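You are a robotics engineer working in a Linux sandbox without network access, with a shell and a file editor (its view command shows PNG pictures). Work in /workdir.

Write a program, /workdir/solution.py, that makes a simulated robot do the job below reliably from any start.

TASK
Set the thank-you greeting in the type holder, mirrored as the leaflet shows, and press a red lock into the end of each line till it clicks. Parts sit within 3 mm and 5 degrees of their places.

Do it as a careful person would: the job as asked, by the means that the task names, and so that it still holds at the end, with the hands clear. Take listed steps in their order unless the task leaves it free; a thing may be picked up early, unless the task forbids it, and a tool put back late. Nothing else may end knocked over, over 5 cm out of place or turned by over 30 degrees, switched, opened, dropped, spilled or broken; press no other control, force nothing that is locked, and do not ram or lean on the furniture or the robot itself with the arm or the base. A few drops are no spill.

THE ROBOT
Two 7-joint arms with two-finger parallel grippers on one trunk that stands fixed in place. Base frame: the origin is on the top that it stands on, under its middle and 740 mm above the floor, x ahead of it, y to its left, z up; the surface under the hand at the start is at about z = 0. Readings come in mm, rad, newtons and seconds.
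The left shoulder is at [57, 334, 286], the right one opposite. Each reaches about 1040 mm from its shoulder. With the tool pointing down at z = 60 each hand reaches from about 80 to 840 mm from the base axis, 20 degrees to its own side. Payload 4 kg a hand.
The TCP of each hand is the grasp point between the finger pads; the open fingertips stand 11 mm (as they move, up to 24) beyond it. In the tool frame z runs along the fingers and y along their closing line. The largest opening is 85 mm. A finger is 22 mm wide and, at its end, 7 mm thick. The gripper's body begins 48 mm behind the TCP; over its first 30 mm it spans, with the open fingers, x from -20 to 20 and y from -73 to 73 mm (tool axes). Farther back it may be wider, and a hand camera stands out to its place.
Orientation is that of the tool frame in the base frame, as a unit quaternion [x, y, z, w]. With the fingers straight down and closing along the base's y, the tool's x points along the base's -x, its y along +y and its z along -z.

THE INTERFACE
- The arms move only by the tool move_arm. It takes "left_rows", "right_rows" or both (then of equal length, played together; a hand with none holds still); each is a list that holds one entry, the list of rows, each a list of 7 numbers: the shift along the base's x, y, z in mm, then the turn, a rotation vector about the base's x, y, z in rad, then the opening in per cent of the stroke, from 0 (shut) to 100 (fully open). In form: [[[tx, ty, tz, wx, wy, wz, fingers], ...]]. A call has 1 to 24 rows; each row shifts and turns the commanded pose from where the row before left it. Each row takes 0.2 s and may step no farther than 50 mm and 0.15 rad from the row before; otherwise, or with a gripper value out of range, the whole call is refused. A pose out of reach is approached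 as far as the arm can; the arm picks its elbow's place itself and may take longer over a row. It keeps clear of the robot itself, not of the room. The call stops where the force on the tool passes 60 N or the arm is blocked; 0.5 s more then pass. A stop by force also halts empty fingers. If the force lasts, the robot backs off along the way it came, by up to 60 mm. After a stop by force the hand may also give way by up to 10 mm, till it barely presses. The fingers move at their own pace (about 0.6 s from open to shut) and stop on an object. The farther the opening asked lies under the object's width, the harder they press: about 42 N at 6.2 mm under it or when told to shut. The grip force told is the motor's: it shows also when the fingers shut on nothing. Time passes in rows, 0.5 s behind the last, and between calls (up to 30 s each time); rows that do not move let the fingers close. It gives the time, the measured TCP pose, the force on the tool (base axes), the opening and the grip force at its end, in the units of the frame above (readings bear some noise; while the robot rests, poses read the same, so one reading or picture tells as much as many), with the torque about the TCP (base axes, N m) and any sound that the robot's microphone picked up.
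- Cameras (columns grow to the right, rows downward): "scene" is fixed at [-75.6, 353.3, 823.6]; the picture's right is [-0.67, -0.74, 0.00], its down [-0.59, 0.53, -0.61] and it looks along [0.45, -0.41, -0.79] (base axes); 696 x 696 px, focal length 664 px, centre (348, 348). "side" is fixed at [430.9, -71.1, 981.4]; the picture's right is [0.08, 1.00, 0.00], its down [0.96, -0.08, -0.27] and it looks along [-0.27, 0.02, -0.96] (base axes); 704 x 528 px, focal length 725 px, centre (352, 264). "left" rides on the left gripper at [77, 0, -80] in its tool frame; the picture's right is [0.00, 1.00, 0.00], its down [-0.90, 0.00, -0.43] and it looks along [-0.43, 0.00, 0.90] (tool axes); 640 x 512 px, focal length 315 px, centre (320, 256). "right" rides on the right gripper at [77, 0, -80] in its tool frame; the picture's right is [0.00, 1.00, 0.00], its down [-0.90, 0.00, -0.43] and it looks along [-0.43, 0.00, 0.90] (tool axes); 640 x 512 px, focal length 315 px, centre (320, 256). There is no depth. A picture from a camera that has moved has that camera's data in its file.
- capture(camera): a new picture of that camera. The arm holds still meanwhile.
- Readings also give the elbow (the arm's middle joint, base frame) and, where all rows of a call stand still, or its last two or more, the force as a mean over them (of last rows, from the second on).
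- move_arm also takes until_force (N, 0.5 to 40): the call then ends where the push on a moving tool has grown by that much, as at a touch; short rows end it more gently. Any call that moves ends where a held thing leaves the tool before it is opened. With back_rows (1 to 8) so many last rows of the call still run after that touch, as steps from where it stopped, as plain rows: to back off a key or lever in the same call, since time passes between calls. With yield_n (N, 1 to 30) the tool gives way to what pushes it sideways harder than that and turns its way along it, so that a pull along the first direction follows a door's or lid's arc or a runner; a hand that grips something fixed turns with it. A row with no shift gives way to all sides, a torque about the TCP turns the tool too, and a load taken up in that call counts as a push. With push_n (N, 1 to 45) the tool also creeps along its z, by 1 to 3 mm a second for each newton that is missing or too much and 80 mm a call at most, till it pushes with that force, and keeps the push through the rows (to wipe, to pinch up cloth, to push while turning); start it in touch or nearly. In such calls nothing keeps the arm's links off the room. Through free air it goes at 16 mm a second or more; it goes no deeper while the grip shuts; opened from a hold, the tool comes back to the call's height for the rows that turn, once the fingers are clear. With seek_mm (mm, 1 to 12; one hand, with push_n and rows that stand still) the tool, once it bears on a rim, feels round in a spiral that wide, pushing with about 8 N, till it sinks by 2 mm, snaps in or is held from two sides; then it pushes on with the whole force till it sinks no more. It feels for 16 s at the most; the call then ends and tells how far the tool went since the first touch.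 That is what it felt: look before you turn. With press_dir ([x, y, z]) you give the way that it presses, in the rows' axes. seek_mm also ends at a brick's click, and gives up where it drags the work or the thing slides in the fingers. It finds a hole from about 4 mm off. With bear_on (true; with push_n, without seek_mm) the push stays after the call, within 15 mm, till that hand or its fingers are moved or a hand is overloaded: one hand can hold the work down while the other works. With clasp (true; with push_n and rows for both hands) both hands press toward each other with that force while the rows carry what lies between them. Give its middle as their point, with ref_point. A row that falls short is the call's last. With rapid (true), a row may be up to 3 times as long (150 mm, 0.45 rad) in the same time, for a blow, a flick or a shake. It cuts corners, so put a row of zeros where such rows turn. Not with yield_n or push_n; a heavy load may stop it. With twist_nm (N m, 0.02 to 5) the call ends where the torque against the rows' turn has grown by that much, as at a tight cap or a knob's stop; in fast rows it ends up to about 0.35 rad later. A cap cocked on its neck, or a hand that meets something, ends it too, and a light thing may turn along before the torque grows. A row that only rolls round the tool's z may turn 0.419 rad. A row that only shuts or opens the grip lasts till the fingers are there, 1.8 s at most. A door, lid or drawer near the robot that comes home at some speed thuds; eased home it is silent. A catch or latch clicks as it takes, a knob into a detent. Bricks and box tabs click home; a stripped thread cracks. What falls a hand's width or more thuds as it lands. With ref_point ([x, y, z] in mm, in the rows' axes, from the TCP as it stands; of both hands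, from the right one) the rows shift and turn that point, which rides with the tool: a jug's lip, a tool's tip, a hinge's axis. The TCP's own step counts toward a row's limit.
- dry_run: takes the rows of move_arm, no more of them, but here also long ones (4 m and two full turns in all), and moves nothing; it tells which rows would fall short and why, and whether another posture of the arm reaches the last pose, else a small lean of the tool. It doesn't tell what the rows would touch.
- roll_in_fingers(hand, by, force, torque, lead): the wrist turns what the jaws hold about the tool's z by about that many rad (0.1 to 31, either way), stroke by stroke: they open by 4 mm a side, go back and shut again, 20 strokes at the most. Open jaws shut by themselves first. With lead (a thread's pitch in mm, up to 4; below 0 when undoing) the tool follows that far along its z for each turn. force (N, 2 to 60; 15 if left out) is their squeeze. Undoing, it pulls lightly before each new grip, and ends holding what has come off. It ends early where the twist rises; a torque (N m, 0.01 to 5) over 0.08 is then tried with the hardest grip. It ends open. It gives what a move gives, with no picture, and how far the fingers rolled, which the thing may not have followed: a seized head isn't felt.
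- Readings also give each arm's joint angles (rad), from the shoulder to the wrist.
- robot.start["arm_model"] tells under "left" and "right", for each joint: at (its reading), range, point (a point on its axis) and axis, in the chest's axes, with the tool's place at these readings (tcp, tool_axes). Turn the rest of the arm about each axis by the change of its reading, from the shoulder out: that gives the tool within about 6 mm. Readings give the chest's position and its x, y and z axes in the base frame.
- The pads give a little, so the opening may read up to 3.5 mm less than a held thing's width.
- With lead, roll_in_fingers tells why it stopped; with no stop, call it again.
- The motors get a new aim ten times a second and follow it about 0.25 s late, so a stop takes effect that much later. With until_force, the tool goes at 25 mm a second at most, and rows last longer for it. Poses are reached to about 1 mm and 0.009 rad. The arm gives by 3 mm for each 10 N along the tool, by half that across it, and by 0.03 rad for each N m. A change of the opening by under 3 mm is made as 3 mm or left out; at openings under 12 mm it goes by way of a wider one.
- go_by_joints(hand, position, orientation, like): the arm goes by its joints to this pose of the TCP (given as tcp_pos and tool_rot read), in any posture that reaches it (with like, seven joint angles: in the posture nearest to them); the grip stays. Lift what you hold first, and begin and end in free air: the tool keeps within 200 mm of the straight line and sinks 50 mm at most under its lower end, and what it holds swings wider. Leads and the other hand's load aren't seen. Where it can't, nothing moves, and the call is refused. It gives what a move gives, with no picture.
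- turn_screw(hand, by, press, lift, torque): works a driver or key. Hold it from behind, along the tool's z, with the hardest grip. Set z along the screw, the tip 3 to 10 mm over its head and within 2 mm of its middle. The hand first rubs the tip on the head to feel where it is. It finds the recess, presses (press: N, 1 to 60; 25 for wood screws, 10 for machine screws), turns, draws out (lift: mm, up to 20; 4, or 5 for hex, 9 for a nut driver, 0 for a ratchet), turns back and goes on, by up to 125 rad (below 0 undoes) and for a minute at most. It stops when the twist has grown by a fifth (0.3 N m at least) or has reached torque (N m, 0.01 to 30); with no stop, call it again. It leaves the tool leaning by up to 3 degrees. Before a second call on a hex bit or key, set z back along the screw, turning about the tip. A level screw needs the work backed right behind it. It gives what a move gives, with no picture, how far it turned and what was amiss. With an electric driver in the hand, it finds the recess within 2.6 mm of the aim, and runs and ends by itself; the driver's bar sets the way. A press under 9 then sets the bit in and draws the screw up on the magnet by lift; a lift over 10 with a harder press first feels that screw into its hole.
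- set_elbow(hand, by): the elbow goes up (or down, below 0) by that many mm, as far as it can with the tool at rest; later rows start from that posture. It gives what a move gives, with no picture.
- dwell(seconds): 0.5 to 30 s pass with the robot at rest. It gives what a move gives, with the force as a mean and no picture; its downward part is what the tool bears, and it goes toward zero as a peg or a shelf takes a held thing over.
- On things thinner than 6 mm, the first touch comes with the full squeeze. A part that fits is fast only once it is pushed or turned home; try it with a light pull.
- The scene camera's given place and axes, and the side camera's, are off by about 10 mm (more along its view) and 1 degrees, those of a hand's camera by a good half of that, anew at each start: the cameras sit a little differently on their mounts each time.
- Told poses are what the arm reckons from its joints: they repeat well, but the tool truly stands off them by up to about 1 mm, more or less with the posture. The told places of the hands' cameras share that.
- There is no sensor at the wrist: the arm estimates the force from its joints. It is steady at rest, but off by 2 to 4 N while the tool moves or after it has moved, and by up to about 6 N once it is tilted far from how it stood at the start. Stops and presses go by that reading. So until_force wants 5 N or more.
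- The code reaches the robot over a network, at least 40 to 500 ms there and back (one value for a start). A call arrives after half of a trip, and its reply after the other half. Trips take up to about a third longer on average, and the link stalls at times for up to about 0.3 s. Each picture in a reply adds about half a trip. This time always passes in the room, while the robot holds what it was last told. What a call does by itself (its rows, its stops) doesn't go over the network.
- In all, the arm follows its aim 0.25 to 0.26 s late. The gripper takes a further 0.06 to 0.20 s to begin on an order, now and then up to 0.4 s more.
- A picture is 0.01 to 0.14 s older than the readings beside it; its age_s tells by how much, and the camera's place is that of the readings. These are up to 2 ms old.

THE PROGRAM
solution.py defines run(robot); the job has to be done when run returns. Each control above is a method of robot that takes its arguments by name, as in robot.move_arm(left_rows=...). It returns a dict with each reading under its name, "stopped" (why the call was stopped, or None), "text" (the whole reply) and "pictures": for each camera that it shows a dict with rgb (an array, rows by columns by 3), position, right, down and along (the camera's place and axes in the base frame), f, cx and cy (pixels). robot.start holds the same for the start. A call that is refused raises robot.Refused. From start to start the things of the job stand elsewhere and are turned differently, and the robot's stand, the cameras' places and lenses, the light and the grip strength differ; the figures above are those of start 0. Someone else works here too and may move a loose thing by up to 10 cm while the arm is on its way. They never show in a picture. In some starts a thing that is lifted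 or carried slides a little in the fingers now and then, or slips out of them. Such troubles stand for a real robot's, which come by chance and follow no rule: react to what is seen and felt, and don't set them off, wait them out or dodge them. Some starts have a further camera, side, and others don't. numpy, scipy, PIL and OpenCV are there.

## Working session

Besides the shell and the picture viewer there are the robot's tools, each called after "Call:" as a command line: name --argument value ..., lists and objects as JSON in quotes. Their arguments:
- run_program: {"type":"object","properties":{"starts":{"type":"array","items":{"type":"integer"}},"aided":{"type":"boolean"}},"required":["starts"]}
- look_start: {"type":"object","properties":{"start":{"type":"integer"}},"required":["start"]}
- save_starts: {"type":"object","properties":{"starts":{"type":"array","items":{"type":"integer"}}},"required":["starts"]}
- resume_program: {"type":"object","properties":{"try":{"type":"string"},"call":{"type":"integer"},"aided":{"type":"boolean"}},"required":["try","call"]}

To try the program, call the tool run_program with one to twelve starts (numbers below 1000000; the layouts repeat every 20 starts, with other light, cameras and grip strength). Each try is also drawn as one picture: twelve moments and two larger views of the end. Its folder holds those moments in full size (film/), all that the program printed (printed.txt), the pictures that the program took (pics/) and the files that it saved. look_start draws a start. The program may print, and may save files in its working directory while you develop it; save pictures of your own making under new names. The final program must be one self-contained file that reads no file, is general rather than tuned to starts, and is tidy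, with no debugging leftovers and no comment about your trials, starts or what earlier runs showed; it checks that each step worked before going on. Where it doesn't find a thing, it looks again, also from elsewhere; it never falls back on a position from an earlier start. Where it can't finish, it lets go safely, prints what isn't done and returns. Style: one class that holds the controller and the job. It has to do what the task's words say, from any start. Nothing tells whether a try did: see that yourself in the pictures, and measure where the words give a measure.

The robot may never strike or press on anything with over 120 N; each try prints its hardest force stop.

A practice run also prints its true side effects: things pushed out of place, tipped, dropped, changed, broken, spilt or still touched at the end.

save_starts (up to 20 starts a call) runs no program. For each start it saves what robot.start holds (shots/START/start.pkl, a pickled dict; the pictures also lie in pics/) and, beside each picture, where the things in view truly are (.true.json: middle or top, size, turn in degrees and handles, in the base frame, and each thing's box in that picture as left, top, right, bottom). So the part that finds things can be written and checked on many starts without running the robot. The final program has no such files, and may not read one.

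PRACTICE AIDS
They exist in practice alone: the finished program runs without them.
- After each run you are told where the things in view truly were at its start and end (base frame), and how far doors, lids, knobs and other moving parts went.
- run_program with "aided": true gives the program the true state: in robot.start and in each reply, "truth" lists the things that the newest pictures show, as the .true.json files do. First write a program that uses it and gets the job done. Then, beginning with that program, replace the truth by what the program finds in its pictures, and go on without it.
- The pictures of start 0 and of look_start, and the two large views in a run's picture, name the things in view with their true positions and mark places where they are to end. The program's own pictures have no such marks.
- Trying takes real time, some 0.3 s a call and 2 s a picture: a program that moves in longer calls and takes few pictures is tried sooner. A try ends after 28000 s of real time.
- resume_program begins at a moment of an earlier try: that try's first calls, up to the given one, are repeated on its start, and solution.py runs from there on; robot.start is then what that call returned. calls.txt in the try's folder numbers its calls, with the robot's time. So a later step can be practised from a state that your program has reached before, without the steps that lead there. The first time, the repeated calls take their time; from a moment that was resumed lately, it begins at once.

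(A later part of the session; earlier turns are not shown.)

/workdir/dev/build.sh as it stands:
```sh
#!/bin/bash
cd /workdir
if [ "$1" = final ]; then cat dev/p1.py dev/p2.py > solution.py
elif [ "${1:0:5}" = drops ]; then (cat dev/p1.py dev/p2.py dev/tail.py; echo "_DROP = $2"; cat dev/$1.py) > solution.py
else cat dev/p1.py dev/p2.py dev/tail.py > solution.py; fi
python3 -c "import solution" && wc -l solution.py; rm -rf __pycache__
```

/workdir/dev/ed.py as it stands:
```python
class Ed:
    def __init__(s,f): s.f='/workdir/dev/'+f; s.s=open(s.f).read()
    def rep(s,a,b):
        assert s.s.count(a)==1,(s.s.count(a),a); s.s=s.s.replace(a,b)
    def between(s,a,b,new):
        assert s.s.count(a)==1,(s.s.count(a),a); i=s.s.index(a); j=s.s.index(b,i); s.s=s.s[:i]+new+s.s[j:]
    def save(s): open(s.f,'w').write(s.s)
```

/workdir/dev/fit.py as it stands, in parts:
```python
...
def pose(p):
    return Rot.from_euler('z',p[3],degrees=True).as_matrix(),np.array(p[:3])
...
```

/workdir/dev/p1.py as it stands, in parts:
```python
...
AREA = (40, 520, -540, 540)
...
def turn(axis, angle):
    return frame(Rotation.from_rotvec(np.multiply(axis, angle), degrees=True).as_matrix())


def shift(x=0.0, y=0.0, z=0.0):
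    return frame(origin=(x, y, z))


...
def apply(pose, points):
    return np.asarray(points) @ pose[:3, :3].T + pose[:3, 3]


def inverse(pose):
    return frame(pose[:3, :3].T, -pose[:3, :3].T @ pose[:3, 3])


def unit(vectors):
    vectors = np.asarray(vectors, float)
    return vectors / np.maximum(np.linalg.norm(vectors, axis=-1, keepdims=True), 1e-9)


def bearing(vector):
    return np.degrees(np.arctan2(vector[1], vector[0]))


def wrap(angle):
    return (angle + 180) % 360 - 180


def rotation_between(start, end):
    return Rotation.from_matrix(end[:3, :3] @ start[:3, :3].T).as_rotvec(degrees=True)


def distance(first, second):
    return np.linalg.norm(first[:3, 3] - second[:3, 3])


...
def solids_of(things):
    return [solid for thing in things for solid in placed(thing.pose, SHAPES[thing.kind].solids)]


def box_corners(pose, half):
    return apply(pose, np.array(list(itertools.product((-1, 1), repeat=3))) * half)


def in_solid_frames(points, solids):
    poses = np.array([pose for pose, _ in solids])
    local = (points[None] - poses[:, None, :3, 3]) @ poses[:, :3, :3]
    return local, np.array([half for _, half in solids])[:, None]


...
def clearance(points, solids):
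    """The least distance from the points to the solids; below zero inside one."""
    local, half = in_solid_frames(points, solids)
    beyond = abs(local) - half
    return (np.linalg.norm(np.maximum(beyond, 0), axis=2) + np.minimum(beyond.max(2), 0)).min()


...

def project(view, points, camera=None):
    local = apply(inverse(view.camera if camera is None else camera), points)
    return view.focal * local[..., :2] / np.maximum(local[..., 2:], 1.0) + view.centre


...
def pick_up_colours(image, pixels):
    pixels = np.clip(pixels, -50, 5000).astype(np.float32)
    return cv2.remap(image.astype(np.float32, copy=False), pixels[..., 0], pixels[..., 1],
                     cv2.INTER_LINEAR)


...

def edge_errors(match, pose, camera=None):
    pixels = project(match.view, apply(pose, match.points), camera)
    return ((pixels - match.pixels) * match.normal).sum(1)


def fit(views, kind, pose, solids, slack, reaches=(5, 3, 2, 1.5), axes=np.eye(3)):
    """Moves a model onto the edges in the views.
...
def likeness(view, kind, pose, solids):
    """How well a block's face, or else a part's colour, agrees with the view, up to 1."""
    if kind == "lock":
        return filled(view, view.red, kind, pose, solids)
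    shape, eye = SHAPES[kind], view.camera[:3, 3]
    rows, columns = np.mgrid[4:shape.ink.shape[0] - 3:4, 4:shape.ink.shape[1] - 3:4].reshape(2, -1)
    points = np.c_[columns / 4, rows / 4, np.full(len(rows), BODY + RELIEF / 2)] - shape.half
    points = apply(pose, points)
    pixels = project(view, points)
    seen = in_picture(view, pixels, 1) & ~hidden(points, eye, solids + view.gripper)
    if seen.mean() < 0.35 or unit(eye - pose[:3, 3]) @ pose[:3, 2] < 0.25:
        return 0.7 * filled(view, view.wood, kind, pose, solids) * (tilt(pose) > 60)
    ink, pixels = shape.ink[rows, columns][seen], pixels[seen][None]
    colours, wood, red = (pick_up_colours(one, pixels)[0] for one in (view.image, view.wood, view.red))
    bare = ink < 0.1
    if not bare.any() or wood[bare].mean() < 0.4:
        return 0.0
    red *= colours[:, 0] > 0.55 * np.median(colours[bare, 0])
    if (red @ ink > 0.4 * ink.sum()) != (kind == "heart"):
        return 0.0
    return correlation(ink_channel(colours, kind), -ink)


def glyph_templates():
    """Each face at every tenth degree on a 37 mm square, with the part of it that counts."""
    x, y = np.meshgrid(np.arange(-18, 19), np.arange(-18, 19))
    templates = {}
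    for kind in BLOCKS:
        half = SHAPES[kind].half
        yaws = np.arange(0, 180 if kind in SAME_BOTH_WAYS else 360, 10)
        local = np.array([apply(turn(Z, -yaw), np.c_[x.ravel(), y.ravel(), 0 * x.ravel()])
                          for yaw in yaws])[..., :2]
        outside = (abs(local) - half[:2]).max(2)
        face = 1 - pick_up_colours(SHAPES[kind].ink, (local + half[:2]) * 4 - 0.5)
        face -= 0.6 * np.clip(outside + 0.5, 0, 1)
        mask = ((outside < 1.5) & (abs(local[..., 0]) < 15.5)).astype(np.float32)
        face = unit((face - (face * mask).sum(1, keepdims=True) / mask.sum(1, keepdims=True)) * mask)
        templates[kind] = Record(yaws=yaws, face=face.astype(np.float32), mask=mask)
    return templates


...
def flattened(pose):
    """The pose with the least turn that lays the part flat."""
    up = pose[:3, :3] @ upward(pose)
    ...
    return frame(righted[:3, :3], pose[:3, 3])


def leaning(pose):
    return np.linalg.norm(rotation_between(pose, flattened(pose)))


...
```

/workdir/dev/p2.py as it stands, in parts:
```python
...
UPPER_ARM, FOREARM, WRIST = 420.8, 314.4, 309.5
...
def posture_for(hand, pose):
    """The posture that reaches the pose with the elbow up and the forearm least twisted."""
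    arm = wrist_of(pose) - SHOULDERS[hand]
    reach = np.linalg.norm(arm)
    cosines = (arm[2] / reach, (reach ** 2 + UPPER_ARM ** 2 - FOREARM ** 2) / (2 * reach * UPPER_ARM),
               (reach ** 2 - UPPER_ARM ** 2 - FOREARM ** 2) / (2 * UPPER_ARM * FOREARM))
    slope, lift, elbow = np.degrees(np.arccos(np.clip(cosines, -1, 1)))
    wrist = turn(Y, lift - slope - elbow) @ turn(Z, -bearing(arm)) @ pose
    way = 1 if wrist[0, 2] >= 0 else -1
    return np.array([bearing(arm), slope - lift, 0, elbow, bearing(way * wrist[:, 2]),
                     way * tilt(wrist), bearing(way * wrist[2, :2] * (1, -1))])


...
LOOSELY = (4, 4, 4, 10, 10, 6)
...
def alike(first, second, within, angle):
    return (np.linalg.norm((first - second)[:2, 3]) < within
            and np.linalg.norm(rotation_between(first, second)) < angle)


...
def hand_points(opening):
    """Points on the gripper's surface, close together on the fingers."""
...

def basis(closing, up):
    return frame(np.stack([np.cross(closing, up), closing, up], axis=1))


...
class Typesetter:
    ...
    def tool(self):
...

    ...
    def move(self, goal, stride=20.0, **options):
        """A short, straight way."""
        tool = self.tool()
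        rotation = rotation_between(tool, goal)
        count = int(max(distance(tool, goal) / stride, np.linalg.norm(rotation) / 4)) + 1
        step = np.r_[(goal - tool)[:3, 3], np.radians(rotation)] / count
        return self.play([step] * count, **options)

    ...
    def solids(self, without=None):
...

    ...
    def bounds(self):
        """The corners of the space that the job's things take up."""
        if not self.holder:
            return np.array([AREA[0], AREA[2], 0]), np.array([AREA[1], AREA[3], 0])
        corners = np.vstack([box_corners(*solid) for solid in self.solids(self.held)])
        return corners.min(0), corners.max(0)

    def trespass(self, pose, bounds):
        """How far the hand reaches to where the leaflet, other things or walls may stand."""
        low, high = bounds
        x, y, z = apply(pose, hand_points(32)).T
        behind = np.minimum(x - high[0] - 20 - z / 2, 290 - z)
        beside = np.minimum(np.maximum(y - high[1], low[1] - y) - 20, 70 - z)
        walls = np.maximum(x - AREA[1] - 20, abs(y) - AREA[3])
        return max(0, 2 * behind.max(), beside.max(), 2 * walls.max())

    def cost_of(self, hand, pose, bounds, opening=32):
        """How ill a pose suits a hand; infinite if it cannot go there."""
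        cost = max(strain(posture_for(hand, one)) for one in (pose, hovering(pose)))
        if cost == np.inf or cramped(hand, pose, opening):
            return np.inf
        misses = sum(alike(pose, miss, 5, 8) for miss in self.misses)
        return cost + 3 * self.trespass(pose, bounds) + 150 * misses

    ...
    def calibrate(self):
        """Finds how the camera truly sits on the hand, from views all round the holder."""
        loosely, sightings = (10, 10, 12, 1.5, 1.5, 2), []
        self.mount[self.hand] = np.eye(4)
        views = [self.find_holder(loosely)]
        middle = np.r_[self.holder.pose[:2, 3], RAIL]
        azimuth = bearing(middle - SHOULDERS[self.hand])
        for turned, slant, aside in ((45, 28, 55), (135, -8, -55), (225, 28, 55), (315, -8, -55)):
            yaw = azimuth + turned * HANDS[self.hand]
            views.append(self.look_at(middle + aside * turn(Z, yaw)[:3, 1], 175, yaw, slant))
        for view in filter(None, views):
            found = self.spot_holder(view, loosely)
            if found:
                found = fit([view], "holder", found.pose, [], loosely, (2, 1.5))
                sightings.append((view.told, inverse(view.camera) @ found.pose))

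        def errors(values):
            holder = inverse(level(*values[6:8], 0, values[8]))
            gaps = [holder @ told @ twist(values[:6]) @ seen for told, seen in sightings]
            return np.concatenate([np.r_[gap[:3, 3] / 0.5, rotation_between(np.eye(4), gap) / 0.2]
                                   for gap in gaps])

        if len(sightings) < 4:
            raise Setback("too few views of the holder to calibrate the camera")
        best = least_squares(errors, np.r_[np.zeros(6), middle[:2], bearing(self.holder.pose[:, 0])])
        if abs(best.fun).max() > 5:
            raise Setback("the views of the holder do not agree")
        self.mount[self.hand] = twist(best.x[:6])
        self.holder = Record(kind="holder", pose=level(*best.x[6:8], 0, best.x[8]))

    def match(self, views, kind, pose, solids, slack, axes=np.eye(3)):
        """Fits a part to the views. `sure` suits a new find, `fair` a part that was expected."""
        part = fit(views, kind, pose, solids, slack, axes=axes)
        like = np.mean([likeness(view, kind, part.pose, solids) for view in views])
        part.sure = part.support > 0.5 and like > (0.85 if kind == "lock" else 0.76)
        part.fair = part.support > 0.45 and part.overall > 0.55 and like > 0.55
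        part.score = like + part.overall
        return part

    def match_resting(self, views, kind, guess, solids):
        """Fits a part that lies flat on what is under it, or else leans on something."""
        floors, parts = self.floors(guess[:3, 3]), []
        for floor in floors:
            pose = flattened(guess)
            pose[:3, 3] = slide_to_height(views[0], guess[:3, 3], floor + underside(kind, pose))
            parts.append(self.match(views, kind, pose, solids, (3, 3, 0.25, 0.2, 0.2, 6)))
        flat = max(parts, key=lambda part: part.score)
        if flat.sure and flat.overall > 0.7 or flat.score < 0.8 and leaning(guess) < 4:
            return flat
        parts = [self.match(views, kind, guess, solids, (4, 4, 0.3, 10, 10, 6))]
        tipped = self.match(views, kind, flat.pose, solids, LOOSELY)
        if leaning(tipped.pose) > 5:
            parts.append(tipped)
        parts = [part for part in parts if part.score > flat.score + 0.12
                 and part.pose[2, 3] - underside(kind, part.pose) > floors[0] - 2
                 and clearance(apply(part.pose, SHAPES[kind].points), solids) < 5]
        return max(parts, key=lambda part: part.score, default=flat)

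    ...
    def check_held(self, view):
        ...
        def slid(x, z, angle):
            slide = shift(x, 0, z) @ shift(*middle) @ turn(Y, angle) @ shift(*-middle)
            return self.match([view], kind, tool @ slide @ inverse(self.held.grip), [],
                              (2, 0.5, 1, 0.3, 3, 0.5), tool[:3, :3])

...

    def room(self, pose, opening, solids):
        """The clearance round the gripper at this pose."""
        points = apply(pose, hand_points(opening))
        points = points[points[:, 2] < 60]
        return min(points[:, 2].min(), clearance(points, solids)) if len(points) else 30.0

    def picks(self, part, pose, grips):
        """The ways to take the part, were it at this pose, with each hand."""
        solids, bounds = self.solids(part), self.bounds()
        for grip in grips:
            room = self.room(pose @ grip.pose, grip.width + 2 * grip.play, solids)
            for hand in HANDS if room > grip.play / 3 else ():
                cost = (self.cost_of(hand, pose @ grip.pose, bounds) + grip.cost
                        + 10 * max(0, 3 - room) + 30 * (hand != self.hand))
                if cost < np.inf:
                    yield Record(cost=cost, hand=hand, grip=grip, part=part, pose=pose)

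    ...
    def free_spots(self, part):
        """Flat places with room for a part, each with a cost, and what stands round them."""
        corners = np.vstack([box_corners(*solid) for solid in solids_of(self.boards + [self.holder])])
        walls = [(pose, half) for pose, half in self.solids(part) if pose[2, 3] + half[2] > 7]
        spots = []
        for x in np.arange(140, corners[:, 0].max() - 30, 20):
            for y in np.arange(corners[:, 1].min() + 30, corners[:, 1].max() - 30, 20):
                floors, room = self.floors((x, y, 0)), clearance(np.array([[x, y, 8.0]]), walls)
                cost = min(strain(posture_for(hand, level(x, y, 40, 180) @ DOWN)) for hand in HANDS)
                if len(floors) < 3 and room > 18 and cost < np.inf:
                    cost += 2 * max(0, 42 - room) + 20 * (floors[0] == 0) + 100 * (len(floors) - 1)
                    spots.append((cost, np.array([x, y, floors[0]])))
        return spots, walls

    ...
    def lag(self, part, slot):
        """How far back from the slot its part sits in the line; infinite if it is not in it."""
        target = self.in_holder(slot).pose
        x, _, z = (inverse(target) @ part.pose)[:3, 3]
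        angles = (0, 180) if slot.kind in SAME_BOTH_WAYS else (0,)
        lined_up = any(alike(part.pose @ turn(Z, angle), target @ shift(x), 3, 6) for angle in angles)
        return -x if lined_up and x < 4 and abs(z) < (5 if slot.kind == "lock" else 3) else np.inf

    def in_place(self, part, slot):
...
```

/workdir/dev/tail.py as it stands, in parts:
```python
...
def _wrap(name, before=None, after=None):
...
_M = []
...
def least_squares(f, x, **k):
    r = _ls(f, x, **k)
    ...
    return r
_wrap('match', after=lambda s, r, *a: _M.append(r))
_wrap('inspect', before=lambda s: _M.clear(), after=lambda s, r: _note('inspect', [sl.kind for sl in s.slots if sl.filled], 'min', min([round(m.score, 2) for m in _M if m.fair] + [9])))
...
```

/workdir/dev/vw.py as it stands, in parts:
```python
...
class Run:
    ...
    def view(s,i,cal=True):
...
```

```bash
cd /workdir/dev; cat > /tmp/e1.py <<'EOF'
import sys; sys.path.insert(0,'/workdir/dev')
from ed import Ed
e=Ed('p1.py')
e.rep('''def wrap(angle):
    return (angle + 180) % 360 - 180


''','')
e.rep('''def project(view, points, camera=None):
    local = apply(inverse(view.camera if camera is None else camera), points)''','''def project(view, points):
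    local = apply(inverse(view.camera), points)''')
e.rep('''def edge_errors(match, pose, camera=None):
    pixels = project(match.view, apply(pose, match.points), camera)''','''def edge_errors(match, pose):
    pixels = project(match.view, apply(pose, match.points))''')
e.rep('''    colours, wood, red = (pick_up_colours(one, pixels)[0] for one in (view.image, view.wood, view.red))
''','''    colours, wood, red = (pick_up_colours(layer, pixels)[0]
                          for layer in (view.image, view.wood, view.red))
''')
e.rep('''        face = unit((face - (face * mask).sum(1, keepdims=True) / mask.sum(1, keepdims=True)) * mask)
''','''        face = unit((face - np.average(face, axis=1, weights=mask)[:, None]) * mask)
''')
e.save()
e=Ed('p2.py')
e.rep('''    cosines = (arm[2] / reach, (reach ** 2 + UPPER_ARM ** 2 - FOREARM ** 2) / (2 * reach * UPPER_ARM),
''','''    cosines = (arm[2] / reach,
               (reach ** 2 + UPPER_ARM ** 2 - FOREARM ** 2) / (2 * reach * UPPER_ARM),
''')
e.rep('''        tool = self.tool()
        return distance(tool, goal) < within and np.linalg.norm(rotation_between(tool, goal)) < angle
''','''        tool = self.tool()
        return distance(tool, goal) < within and angle_between(tool, goal) < angle
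''')
e.rep('''        best = least_squares(errors, np.r_[np.zeros(6), middle[:2], bearing(self.holder.pose[:, 0])])
''','''        start = np.r_[np.zeros(6), middle[:2], bearing(self.holder.pose[:, 0])]
        best = least_squares(errors, start)
''')
e.rep('''        corners = np.vstack([box_corners(*solid) for solid in solids_of(self.boards + [self.holder])])
''','''        corners = corners_of(solids_of(self.boards + [self.holder]))
''')
e.rep('''        corners = np.vstack([box_corners(*solid) for solid in self.solids(self.held)])
''','''        corners = corners_of(self.solids(self.held))
''')
e.rep('''        lined_up = any(alike(part.pose @ turn(Z, angle), target @ shift(x), 3, 6) for angle in angles)
''','''        lined_up = any(alike(part.pose @ turn(Z, angle), target @ shift(x), 3, 6)
                       for angle in angles)
''')
e.rep('''    return (np.linalg.norm((first - second)[:2, 3]) < within
            and np.linalg.norm(rotation_between(first, second)) < angle)
''','''    return np.linalg.norm((first - second)[:2, 3]) < within and angle_between(first, second) < angle
''')
# methods that need no state become functions
e.between('''    def trespass(self, pose, bounds):''','''    def cost_of(''','')
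e.between('''    def match(self, views''','''    def match_resting(''','')
e.between('''    def room(self, pose''','''    def picks(''','')
e.rep('''def basis(closing, up):''','''def trespass(pose, bounds):
    """How far the hand reaches to where the leaflet, other things or walls may stand."""
    low, high = bounds
    x, y, z = apply(pose, hand_points(32)).T
    behind = np.minimum(x - high[0] - 20 - z / 2, 290 - z)
    beside = np.minimum(np.maximum(y - high[1], low[1] - y) - 20, 70 - z)
    walls = np.maximum(x - AREA[1] - 20, abs(y) - AREA[3])
    return max(0, 2 * behind.max(), beside.max(), 2 * walls.max())


def hand_room(pose, opening, solids):
    """The clearance round the gripper at this pose."""
    points = apply(pose, hand_points(opening))
    points = points[points[:, 2] < 60]
    return min(points[:, 2].min(), clearance(points, solids)) if len(points) else 30.0


def basis(closing, up):''')
e.s=e.s.replace('self.trespass(','trespass(').replace('self.room(','hand_room(').replace('self.match(','match_part(')
e.rep('''        best = max((match_part(views, kind, guess, solids, LOOSELY)
''','''        best = max((match_part(views, kind, guess, solids, LOOSELY)
''')
e.rep('''                              (2, 0.5, 1, 0.3, 3, 0.5), tool[:3, :3])''','''                              (2, 0.5, 1, 0.3, 3, 0.5), tool[:3, :3])''')
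e.save()
e=Ed('p1.py')
e.rep('''def distance(first, second):''','''def angle_between(first, second):
    return np.linalg.norm(rotation_between(first, second))


def distance(first, second):''')
e.rep('''    return np.linalg.norm(rotation_between(pose, flattened(pose)))''','''    return angle_between(pose, flattened(pose))''')
e.rep('''def in_solid_frames(''','''def corners_of(solids):
    return np.vstack([box_corners(*solid) for solid in solids])


def in_solid_frames(''')
e.rep('''def glyph_templates():''','''def match_part(views, kind, pose, solids, slack, axes=np.eye(3)):
    """Fits a part to the views. `sure` suits a new find, `fair` a part that was expected."""
    part = fit(views, kind, pose, solids, slack, axes=axes)
    like = np.mean([likeness(view, kind, part.pose, solids) for view in views])
    part.sure = part.support > 0.5 and like > (0.85 if kind == "lock" else 0.76)
    part.fair = part.support > 0.45 and part.overall > 0.55 and like > 0.55
    part.score = like + part.overall
    return part


def glyph_templates():''')
e.save()
e=Ed('tail.py')
e.rep('''_wrap('match', after=lambda s, r, *a: _M.append(r))''','''_match_part = match_part
def match_part(*a, **k):
    r = _match_part(*a, **k); _M.append(r); return r''')
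e.save()
EOF
python3 /tmp/e1.py && awk 'length>100{print FILENAME": "FNR": "length}' p1.py p2.py; diff p1_019.bak p1.py; diff p2_019.bak p2.py; grep -n "\.match(\|\.room(\|\.trespass(" *.py
```

```text
77,80d76
< def wrap(angle):
<     return (angle + 180) % 360 - 180
< 
< 
84a81,84
> def angle_between(first, second):
>     return np.linalg.norm(rotation_between(first, second))
> 
> 
271a272,275
> def corners_of(solids):
>     return np.vstack([box_corners(*solid) for solid in solids])
> 
> 
317,318c321,322
< def project(view, points, camera=None):
<     local = apply(inverse(view.camera if camera is None else camera), points)
---
> def project(view, points):
>     local = apply(inverse(view.camera), points)
424,425c428,429
< def edge_errors(match, pose, camera=None):
<     pixels = project(match.view, apply(pose, match.points), camera)
---
> def edge_errors(match, pose):
>     pixels = project(match.view, apply(pose, match.points))
554c558,559
<     colours, wood, red = (pick_up_colours(one, pixels)[0] for one in (view.image, view.wood, view.red))
---
>     colours, wood, red = (pick_up_colours(layer, pixels)[0]
>                           for layer in (view.image, view.wood, view.red))
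563a569,578
> def match_part(views, kind, pose, solids, slack, axes=np.eye(3)):
>     """Fits a part to the views. `sure` suits a new find, `fair` a part that was expected."""
>     part = fit(views, kind, pose, solids, slack, axes=axes)
>     like = np.mean([likeness(view, kind, part.pose, solids) for view in views])
>     part.sure = part.support > 0.5 and like > (0.85 if kind == "lock" else 0.76)
>     part.fair = part.support > 0.45 and part.overall > 0.55 and like > 0.55
>     part.score = like + part.overall
>     return part
> 
> 
577c592
<         face = unit((face - (face * mask).sum(1, keepdims=True) / mask.sum(1, keepdims=True)) * mask)
---
>         face = unit((face - np.average(face, axis=1, weights=mask)[:, None]) * mask)
645c660
<     return np.linalg.norm(rotation_between(pose, flattened(pose)))
---
>     return angle_between(pose, flattened(pose))
27c27,28
<     cosines = (arm[2] / reach, (reach ** 2 + UPPER_ARM ** 2 - FOREARM ** 2) / (2 * reach * UPPER_ARM),
---
>     cosines = (arm[2] / reach,
>                (reach ** 2 + UPPER_ARM ** 2 - FOREARM ** 2) / (2 * reach * UPPER_ARM),
116,117c117
<     return (np.linalg.norm((first - second)[:2, 3]) < within
<             and np.linalg.norm(rotation_between(first, second)) < angle)
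---
>     return np.linalg.norm((first - second)[:2, 3]) < within and angle_between(first, second) < angle
147a148,164
> def trespass(pose, bounds):
>     """How far the hand reaches to where the leaflet, other things or walls may stand."""
>     low, high = bounds
>     x, y, z = apply(pose, hand_points(32)).T
>     behind = np.minimum(x - high[0] - 20 - z / 2, 290 - z)
>     beside = np.minimum(np.maximum(y - high[1], low[1] - y) - 20, 70 - z)
>     walls = np.maximum(x - AREA[1] - 20, abs(y) - AREA[3])
>     return max(0, 2 * behind.max(), beside.max(), 2 * walls.max())
> 
> 
> def hand_room(pose, opening, solids):
>     """The clearance round the gripper at this pose."""
>     points = apply(pose, hand_points(opening))
>     points = points[points[:, 2] < 60]
>     return min(points[:, 2].min(), clearance(points, solids)) if len(points) else 30.0
> 
> 
292c309
<         return distance(tool, goal) < within and np.linalg.norm(rotation_between(tool, goal)) < angle
---
>         return distance(tool, goal) < within and angle_between(tool, goal) < angle
358c375
<         corners = np.vstack([box_corners(*solid) for solid in self.solids(self.held)])
---
>         corners = corners_of(self.solids(self.held))
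361,369d377
<     def trespass(self, pose, bounds):
<         """How far the hand reaches to where the leaflet, other things or walls may stand."""
<         low, high = bounds
<         x, y, z = apply(pose, hand_points(32)).T
<         behind = np.minimum(x - high[0] - 20 - z / 2, 290 - z)
<         beside = np.minimum(np.maximum(y - high[1], low[1] - y) - 20, 70 - z)
<         walls = np.maximum(x - AREA[1] - 20, abs(y) - AREA[3])
<         return max(0, 2 * behind.max(), beside.max(), 2 * walls.max())
< 
376c384
<         return cost + 3 * self.trespass(pose, bounds) + 150 * misses
---
>         return cost + 3 * trespass(pose, bounds) + 150 * misses
456c464,465
<         best = least_squares(errors, np.r_[np.zeros(6), middle[:2], bearing(self.holder.pose[:, 0])])
---
>         start = np.r_[np.zeros(6), middle[:2], bearing(self.holder.pose[:, 0])]
>         best = least_squares(errors, start)
462,470d470
<     def match(self, views, kind, pose, solids, slack, axes=np.eye(3)):
<         """Fits a part to the views. `sure` suits a new find, `fair` a part that was expected."""
<         part = fit(views, kind, pose, solids, slack, axes=axes)
<         like = np.mean([likeness(view, kind, part.pose, solids) for view in views])
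<         part.sure = part.support > 0.5 and like > (0.85 if kind == "lock" else 0.76)
<         part.fair = part.support > 0.45 and part.overall > 0.55 and like > 0.55
<         part.score = like + part.overall
<         return part
< 
477c477
<             parts.append(self.match(views, kind, pose, solids, (3, 3, 0.25, 0.2, 0.2, 6)))
---
>             parts.append(match_part(views, kind, pose, solids, (3, 3, 0.25, 0.2, 0.2, 6)))
481,482c481,482
<         parts = [self.match(views, kind, guess, solids, (4, 4, 0.3, 10, 10, 6))]
<         tipped = self.match(views, kind, flat.pose, solids, LOOSELY)
---
>         parts = [match_part(views, kind, guess, solids, (4, 4, 0.3, 10, 10, 6))]
>         tipped = match_part(views, kind, flat.pose, solids, LOOSELY)
596c596
<         best = max((self.match(views, kind, guess, solids, LOOSELY)
---
>         best = max((match_part(views, kind, guess, solids, LOOSELY)
643c643
<             return self.match([view], kind, tool @ slide @ inverse(self.held.grip), [],
---
>             return match_part([view], kind, tool @ slide @ inverse(self.held.grip), [],
656,661d655
<     def room(self, pose, opening, solids):
<         """The clearance round the gripper at this pose."""
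<         points = apply(pose, hand_points(opening))
<         points = points[points[:, 2] < 60]
<         return min(points[:, 2].min(), clearance(points, solids)) if len(points) else 30.0
< 
666c660
<             room = self.room(pose @ grip.pose, grip.width + 2 * grip.play, solids)
---
>             room = hand_room(pose @ grip.pose, grip.width + 2 * grip.play, solids)
683c677
<                 if move.cost < np.inf and self.room(end, DEPTH, solids) > 0.5:
---
>                 if move.cost < np.inf and hand_room(end, DEPTH, solids) > 0.5:
689c683
<         corners = np.vstack([box_corners(*solid) for solid in solids_of(self.boards + [self.holder])])
---
>         corners = corners_of(solids_of(self.boards + [self.holder]))
718c712
<                     and self.room(end, grip.width + 2 * PLAY, solids) > 1.0):
---
>                     and hand_room(end, grip.width + 2 * PLAY, solids) > 1.0):
848c842
<             if self.room(goal, DEPTH, self.solids(self.held)) < 0:
---
>             if hand_room(goal, DEPTH, self.solids(self.held)) < 0:
871c865,866
<         lined_up = any(alike(part.pose @ turn(Z, angle), target @ shift(x), 3, 6) for angle in angles)
---
>         lined_up = any(alike(part.pose @ turn(Z, angle), target @ shift(x), 3, 6)
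>                        for angle in angles)
exreg.py:12:        m=re.match(r'\[(\d+) .*examine (\w+) \[(.*)\]',l)
notes.py:6:    m=re.match(r'\[(\d+) ',l)
t12.py:41:    e=max(t.trespass(tool_at(h,p),bd) for p in (a,b)); row=[]
t12.py:44:        row+=[len(W)-1,max(t.trespass(tool_at(h,q),bd) for q in S)-e,sum(cramped(h,tool_at(h,q),32) for q in S),sum(abs(p1-p0).max() for p0,p1 in zip(W,W[1:])), max(abs(q[3]) for q in S)]
t15.py:15:            C['strain' if s>150 else 'cramp' if co==np.inf else 'tresp' if co>s+40 else 'wall' if clearance(apply(target,SHAPES[part.kind].points),walls)<5 else 'room' if t.room(end,grip.width+6,solids)<1 else 'OK%d'%((c+s)//50*50)]+=1
t16.py:20:                    g=make_grip(part.kind,up,c,pitch,off,bite); out.append((round(t.room(part.pose@g.pose,g.width+2*play,S),1),c.tolist(),pitch,off,bite,play))
```

```bash
cd /workdir; dev/build.sh; ls runs | tail -5; df -h . | tail -1
```

```text
1861 solution.py
017_start8
017_start9
018_start17
018_start18
018_start19
/dev/vda        252G  2.0G   80G   3% /
```

Call:
run_program --starts '[20,21,22,23,24,25]'

```text
start 20: the program ran to its end; ended at 615 s after 384 calls; force stops 0; side effects: none; picture: runs/019_start20/film.png
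truly, at the start (base frame, mm): type holder middle [260.0, -67.0, 7.0], turned -82.0 degrees; letter t block middle [283.0, 216.0, 18.0], turned -91.0 degrees; letter h block middle [285.0, -280.0, 18.0], turned -90.0 degrees; letter a block middle [336.0, -232.0, 18.0], turned 166.0 degrees; letter n block middle [271.0, 79.0, 18.0], turned 87.0 degrees; letter k block middle [346.0, 194.0, 18.0], turned -96.0 degrees; heart type block middle [334.0, 91.0, 18.0], turned -91.0 degrees; letter y block middle [283.0, -328.0, 18.0], turned -44.0 degrees; letter o block middle [334.0, 153.0, 18.0], turned -91.0 degrees; letter u block middle [282.0, 154.0, 18.0], turned -91.0 degrees; heart type block middle [281.0, -218.0, 18.0], turned 165.0 degrees; wavy border stamp middle [233.0, -280.0, 18.0], turned -90.0 degrees; line lock middle [231.0, 216.0, 16.0], turned -91.0 degrees; line lock middle [218.0, 175.0, 13.0], turned -172.0 degrees; line lock middle [230.0, 92.0, 16.0], turned -91.0 degrees; type holder leaflet middle [528.0, -64.0, 133.0], turned -89.0 degrees
truly, at the end (base frame, mm): type holder middle [261.0, -67.0, 7.0], turned -82.0 degrees; letter t block middle [310.0, -121.0, 18.0], turned -82.0 degrees; letter h block middle [307.0, -96.0, 18.0], turned -82.0 degrees; letter a block middle [303.0, -69.0, 18.0], turned -82.0 degrees; letter n block middle [299.0, -42.0, 18.0], turned -82.0 degrees; letter k block middle [295.0, -16.0, 18.0], turned -81.0 degrees; heart type block middle [269.0, -126.0, 18.0], turned -82.0 degrees; letter y block middle [266.0, -101.0, 18.0], turned -82.0 degrees; letter o block middle [262.0, -74.0, 18.0], turned -82.0 degrees; letter u block middle [258.0, -47.0, 18.0], turned -82.0 degrees; heart type block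 middle [254.0, -22.0, 18.0], turned -82.0 degrees; wavy border stamp middle [221.0, -80.0, 18.0], turned -82.0 degrees; line lock middle [251.0, -2.0, 16.0], turned -82.0 degrees; line lock middle [211.0, -8.0, 16.0], turned -82.0 degrees; line lock middle [292.0, 4.0, 16.0], turned -81.0 degrees
[384] The greeting is set and locked.
cpu 30 s, sim 615 s, calls 385

start 21: the program ran to its end; ended at 955 s after 556 calls; force stops 0; side effects: none; picture: runs/019_start21/film.png
truly, at the start (base frame, mm): type holder middle [236.0, -1.0, 7.0], turned -178.0 degrees; letter t block middle [235.0, 272.0, 18.0], turned -90.0 degrees; letter h block middle [238.0, -204.0, 18.0], turned -92.0 degrees; letter a block middle [276.0, -287.0, 18.0], turned -82.0 degrees; letter n block middle [239.0, 181.0, 18.0], turned -103.0 degrees; letter k block middle [287.0, 272.0, 18.0], turned -90.0 degrees; heart type block middle [287.0, 148.0, 18.0], turned -90.0 degrees; letter y block middle [242.0, -118.0, 18.0], turned -6.0 degrees; letter o block middle [291.0, 222.0, 18.0], turned 23.0 degrees; letter u block middle [188.0, 188.0, 18.0], turned -113.0 degrees; heart type block middle [290.0, -205.0, 18.0], turned -92.0 degrees; wavy border stamp middle [186.0, -202.0, 18.0], turned -92.0 degrees; line lock middle [291.0, 329.0, 7.0], turned -89.0 degrees; line lock middle [191.0, 238.0, 13.0], turned 144.0 degrees; line lock middle [141.0, 95.0, 7.0], turned 47.0 degrees; type holder leaflet middle [465.0, -28.0, 133.0], turned -93.0 degrees
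truly, at the end (base frame, mm): type holder middle [236.0, -1.0, 7.0], turned -178.0 degrees; letter t block middle [177.0, -45.0, 18.0], turned -178.0 degrees; letter h block middle [202.0, -44.0, 18.0], turned -178.0 degrees; letter a block middle [229.0, -43.0, 18.0], turned -178.0 degrees; letter n block middle [256.0, -42.0, 18.0], turned -178.0 degrees; letter k block middle [281.0, -41.0, 18.0], turned -178.0 degrees; heart type block middle [175.0, -4.0, 18.0], turned -178.0 degrees; letter y block middle [201.0, -2.0, 18.0], turned -178.0 degrees; letter o block middle [228.0, -2.0, 18.0], turned 2.0 degrees; letter u block middle [255.0, -1.0, 18.0], turned -178.0 degrees; heart type block middle [281.0, 1.0, 18.0], turned -178.0 degrees; wavy border stamp middle [226.0, 40.0, 18.0], turned -178.0 degrees; line lock middle [299.0, 42.0, 16.0], turned 2.0 degrees; line lock middle [302.0, -40.0, 16.0], turned -177.0 degrees; line lock middle [301.0, 1.0, 16.0], turned 2.0 degrees
[158] Trying again: the heart is not where it was.
[265] Trying again: the border slipped out of the fingers.
[272] Trying again: the border is not where it was.
[423] Trying again: the lock slipped out of the fingers.
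[556] The greeting is set and locked.
cpu 57 s, sim 955 s, calls 557

start 22: the program ran to its end; ended at 1092 s after 568 calls; force stops 1, the hardest at 60 N; side effects: none; picture: runs/019_start22/film.png
truly, at the start (base frame, mm): type holder middle [222.0, -42.0, 7.0], turned 2.0 degrees; letter t block middle [287.0, 212.0, 18.0], turned -102.0 degrees; letter h block middle [279.0, -207.0, 18.0], turned -7.0 degrees; letter a block middle [335.0, -330.0, 18.0], turned 81.0 degrees; letter n block middle [242.0, 117.0, 18.0], turned 115.0 degrees; letter k block middle [224.0, 162.0, 18.0], turned 80.0 degrees; heart type block middle [294.0, 81.0, 18.0], turned 25.0 degrees; letter y block middle [283.0, -275.0, 18.0], turned 116.0 degrees; letter o block middle [337.0, 160.0, 18.0], turned -90.0 degrees; letter u block middle [339.0, 98.0, 18.0], turned -94.0 degrees; heart type block middle [337.0, -280.0, 18.0], turned -90.0 degrees; wavy border stamp middle [232.0, -247.0, 18.0], turned 95.0 degrees; line lock middle [250.0, 244.0, 13.0], turned -85.0 degrees; line lock middle [225.0, 203.0, 13.0], turned 79.0 degrees; line lock middle [164.0, 80.0, 7.0], turned 26.0 degrees; type holder leaflet middle [529.0, 17.0, 133.0], turned -101.0 degrees
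truly, at the end (base frame, mm): type holder middle [223.0, -42.0, 7.0], turned 2.0 degrees; letter t block middle [282.0, 1.0, 18.0], turned 2.0 degrees; letter h block middle [257.0, 0.0, 18.0], turned 2.0 degrees; letter a block middle [230.0, 0.0, 18.0], turned 2.0 degrees; letter n block middle [203.0, -1.0, 18.0], turned -178.0 degrees; letter k block middle [177.0, -2.0, 18.0], turned 2.0 degrees; heart type block middle [283.0, -40.0, 18.0], turned 2.0 degrees; letter y block middle [258.0, -40.0, 18.0], turned 2.0 degrees; letter o block middle [230.0, -41.0, 18.0], turned -178.0 degrees; letter u block middle [203.0, -43.0, 18.0], turned 2.0 degrees; heart type block middle [178.0, -44.0, 18.0], turned 2.0 degrees; wavy border stamp middle [232.0, -83.0, 18.0], turned 2.0 degrees; line lock middle [156.0, -3.0, 16.0], turned 2.0 degrees; line lock middle [158.0, -44.0, 16.0], turned -179.0 degrees; line lock middle [159.0, -85.0, 16.0], turned 2.0 degrees
[237] Trying again: the heart slipped out of the fingers.
[368] Trying again: the fingers missed the lock.
[538] Trying again: the lock is not where it was.
[568] The greeting is set and locked.
cpu 77 s, sim 1092 s, calls 569

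start 23: the program ran to its end; ended at 751 s after 471 calls; force stops 0; side effects: none; picture: runs/019_start23/film.png
truly, at the start (base frame, mm): type holder middle [154.0, -115.0, 7.0], turned 172.0 degrees; letter t block middle [235.0, 172.0, 18.0], turned -90.0 degrees; letter h block middle [237.0, -262.0, 18.0], turned 62.0 degrees; letter a block middle [286.0, -323.0, 18.0], turned 23.0 degrees; letter n block middle [235.0, 48.0, 18.0], turned -90.0 degrees; letter k block middle [281.0, 189.0, 18.0], turned 12.0 degrees; heart type block middle [297.0, 34.0, 18.0], turned 43.0 degrees; letter y block middle [293.0, -262.0, 18.0], turned 86.0 degrees; letter o block middle [302.0, 125.0, 18.0], turned 92.0 degrees; letter u block middle [250.0, 130.0, 18.0], turned 163.0 degrees; heart type block middle [230.0, -393.0, 18.0], turned 174.0 degrees; wavy border stamp middle [178.0, -320.0, 18.0], turned -96.0 degrees; line lock middle [191.0, 184.0, 13.0], turned -16.0 degrees; line lock middle [183.0, 110.0, 16.0], turned -90.0 degrees; line lock middle [183.0, 48.0, 16.0], turned -90.0 degrees; type holder leaflet middle [470.0, -102.0, 133.0], turned -89.0 degrees
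truly, at the end (base frame, mm): type holder middle [154.0, -115.0, 7.0], turned 173.0 degrees; letter t block middle [88.0, -148.0, 18.0], turned 173.0 degrees; letter h block middle [113.0, -151.0, 18.0], turned -7.0 degrees; letter a block middle [140.0, -154.0, 18.0], turned 173.0 degrees; letter n block middle [167.0, -158.0, 18.0], turned 173.0 degrees; letter k block middle [193.0, -161.0, 18.0], turned 173.0 degrees; heart type block middle [94.0, -107.0, 18.0], turned 173.0 degrees; letter y block middle [119.0, -111.0, 18.0], turned 173.0 degrees; letter o block middle [146.0, -114.0, 18.0], turned -7.0 degrees; letter u block middle [173.0, -117.0, 18.0], turned 172.0 degrees; heart type block middle [198.0, -121.0, 18.0], turned 172.0 degrees; wavy border stamp middle [151.0, -73.0, 18.0], turned 172.0 degrees; line lock middle [224.0, -82.0, 16.0], turned -8.0 degrees; line lock middle [218.0, -123.0, 16.0], turned -7.0 degrees; line lock middle [213.0, -164.0, 16.0], turned -7.0 degrees
[471] The greeting is set and locked.
cpu 36 s, sim 751 s, calls 472

start 24: the program ran to its end; ended at 865 s after 446 calls; force stops 0; side effects: none; picture: runs/019_start24/film.png
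truly, at the start (base frame, mm): type holder middle [174.0, -86.0, 7.0], turned 9.0 degrees; letter t block middle [244.0, 244.0, 18.0], turned 171.0 degrees; letter h block middle [231.0, -263.0, 18.0], turned -177.0 degrees; letter a block middle [236.0, -325.0, 18.0], turned -30.0 degrees; letter n block middle [228.0, 77.0, 18.0], turned -87.0 degrees; letter k block middle [287.0, 222.0, 18.0], turned -90.0 degrees; heart type block middle [287.0, 98.0, 18.0], turned -90.0 degrees; letter y block middle [287.0, -218.0, 18.0], turned -90.0 degrees; letter o block middle [287.0, 160.0, 18.0], turned -90.0 degrees; letter u block middle [235.0, 160.0, 18.0], turned -90.0 degrees; heart type block middle [290.0, -264.0, 18.0], turned 77.0 degrees; wavy border stamp middle [183.0, -280.0, 18.0], turned -90.0 degrees; line lock middle [182.0, 201.0, 13.0], turned -52.0 degrees; line lock middle [183.0, 160.0, 16.0], turned -90.0 degrees; line lock middle [183.0, 98.0, 16.0], turned -90.0 degrees; type holder leaflet middle [480.0, 41.0, 133.0], turned -85.0 degrees
truly, at the end (base frame, mm): type holder middle [174.0, -86.0, 7.0], turned 9.0 degrees; letter t block middle [227.0, -36.0, 18.0], turned 9.0 degrees; letter h block middle [203.0, -40.0, 18.0], turned -171.0 degrees; letter a block middle [175.0, -44.0, 18.0], turned 9.0 degrees; letter n block middle [149.0, -49.0, 18.0], turned -171.0 degrees; letter k block middle [124.0, -52.0, 18.0], turned 9.0 degrees; heart type block middle [130.0, -93.0, 18.0], turned 9.0 degrees; letter y block middle [208.0, -81.0, 18.0], turned 9.0 degrees; letter o block middle [181.0, -85.0, 18.0], turned -171.0 degrees; letter u block middle [154.0, -90.0, 18.0], turned 9.0 degrees; heart type block middle [234.0,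 -77.0, 18.0], turned 9.0 degrees; wavy border stamp middle [188.0, -125.0, 18.0], turned 9.0 degrees; line lock middle [116.0, -137.0, 16.0], turned -171.0 degrees; line lock middle [109.0, -96.0, 16.0], turned -171.0 degrees; line lock middle [103.0, -56.0, 16.0], turned -171.0 degrees
[95] Trying again: the A slipped out of the fingers.
[446] The greeting is set and locked.
cpu 34 s, sim 865 s, calls 447

start 25: the program ran to its end; ended at 993 s after 488 calls; force stops 0; side effects: none; picture: runs/019_start25/film.png
truly, at the start (base frame, mm): type holder middle [261.0, -73.0, 7.0], turned 168.0 degrees; letter t block middle [280.0, 209.0, 18.0], turned -160.0 degrees; letter h block middle [335.0, -260.0, 18.0], turned 97.0 degrees; letter a block middle [337.0, -342.0, 18.0], turned -90.0 degrees; letter n block middle [285.0, 98.0, 18.0], turned -90.0 degrees; letter k block middle [345.0, 245.0, 18.0], turned 13.0 degrees; heart type block middle [236.0, 221.0, 18.0], turned 160.0 degrees; letter y block middle [317.0, -212.0, 18.0], turned 24.0 degrees; letter o block middle [337.0, 76.0, 18.0], turned -76.0 degrees; letter u block middle [334.0, 135.0, 18.0], turned -109.0 degrees; heart type block middle [278.0, -321.0, 18.0], turned 70.0 degrees; wavy border stamp middle [233.0, -280.0, 18.0], turned -90.0 degrees; line lock middle [195.0, 322.0, 7.0], turned 104.0 degrees; line lock middle [324.0, 198.0, 13.0], turned -62.0 degrees; line lock middle [222.0, 117.0, 13.0], turned -46.0 degrees; type holder leaflet middle [518.0, -91.0, 133.0], turned -98.0 degrees
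truly, at the end (base frame, mm): type holder middle [261.0, -73.0, 7.0], turned 168.0 degrees; letter t block middle [193.0, -101.0, 18.0], turned 168.0 degrees; letter h block middle [217.0, -106.0, 18.0], turned 168.0 degrees; letter a block middle [244.0, -112.0, 18.0], turned 168.0 degrees; letter n block middle [271.0, -118.0, 18.0], turned 168.0 degrees; letter k block middle [296.0, -123.0, 18.0], turned 168.0 degrees; heart type block middle [201.0, -61.0, 18.0], turned 168.0 degrees; letter y block middle [227.0, -66.0, 18.0], turned 168.0 degrees; letter o block middle [253.0, -72.0, 18.0], turned -12.0 degrees; letter u block middle [280.0, -77.0, 18.0], turned 168.0 degrees; heart type block middle [304.0, -82.0, 18.0], turned 168.0 degrees; wavy border stamp middle [261.0, -31.0, 18.0], turned 168.0 degrees; line lock middle [316.0, -127.0, 16.0], turned 169.0 degrees; line lock middle [324.0, -87.0, 16.0], turned -12.0 degrees; line lock middle [333.0, -46.0, 16.0], turned -11.0 degrees
[488] The greeting is set and locked.
cpu 44 s, sim 992 s, calls 489
```

```bash
cd /workdir; ls runs/019_start22 | head -20; grep -n "STOP\|PRINT\|REFUSED\|SHORT\|POSTURE\|heard" runs/019_start22/notes.txt | cut -c1-260
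```

```text
calls.txt
film
film.png
log.pkl
notes.txt
pics
printed.txt
solution.py
218:[237 463s] STOP stopped (left hand): the held thing left the tool; the commanded pose is now the measured one
219:[237 463s] PRINT Trying again: the heart slipped out of the fingers.
311:[365 718s] STOP stopped in row 1 (right hand): the force on the tool passed its limit at 60 N (the readings are from after the stop); the commanded pose is now the measured one
316:[368 720s] PRINT Trying again: the fingers missed the lock.
356:[414 827s] heard snap [[-0.5, -1.0, -0.4], [-1.6, -2.2, 15.4]]
391:[478 923s] heard snap [[-0.6, -1.1, -0.2], [-3.3, -2.7, 18.5]]
425:[538 1007s] PRINT Trying again: the lock is not where it was.
439:[555 1058s] heard snap [[-1.0, -1.1, -0.5], [0.4, -1.6, 18.5]]
447:[568 1092s] PRINT The greeting is set and locked.
```

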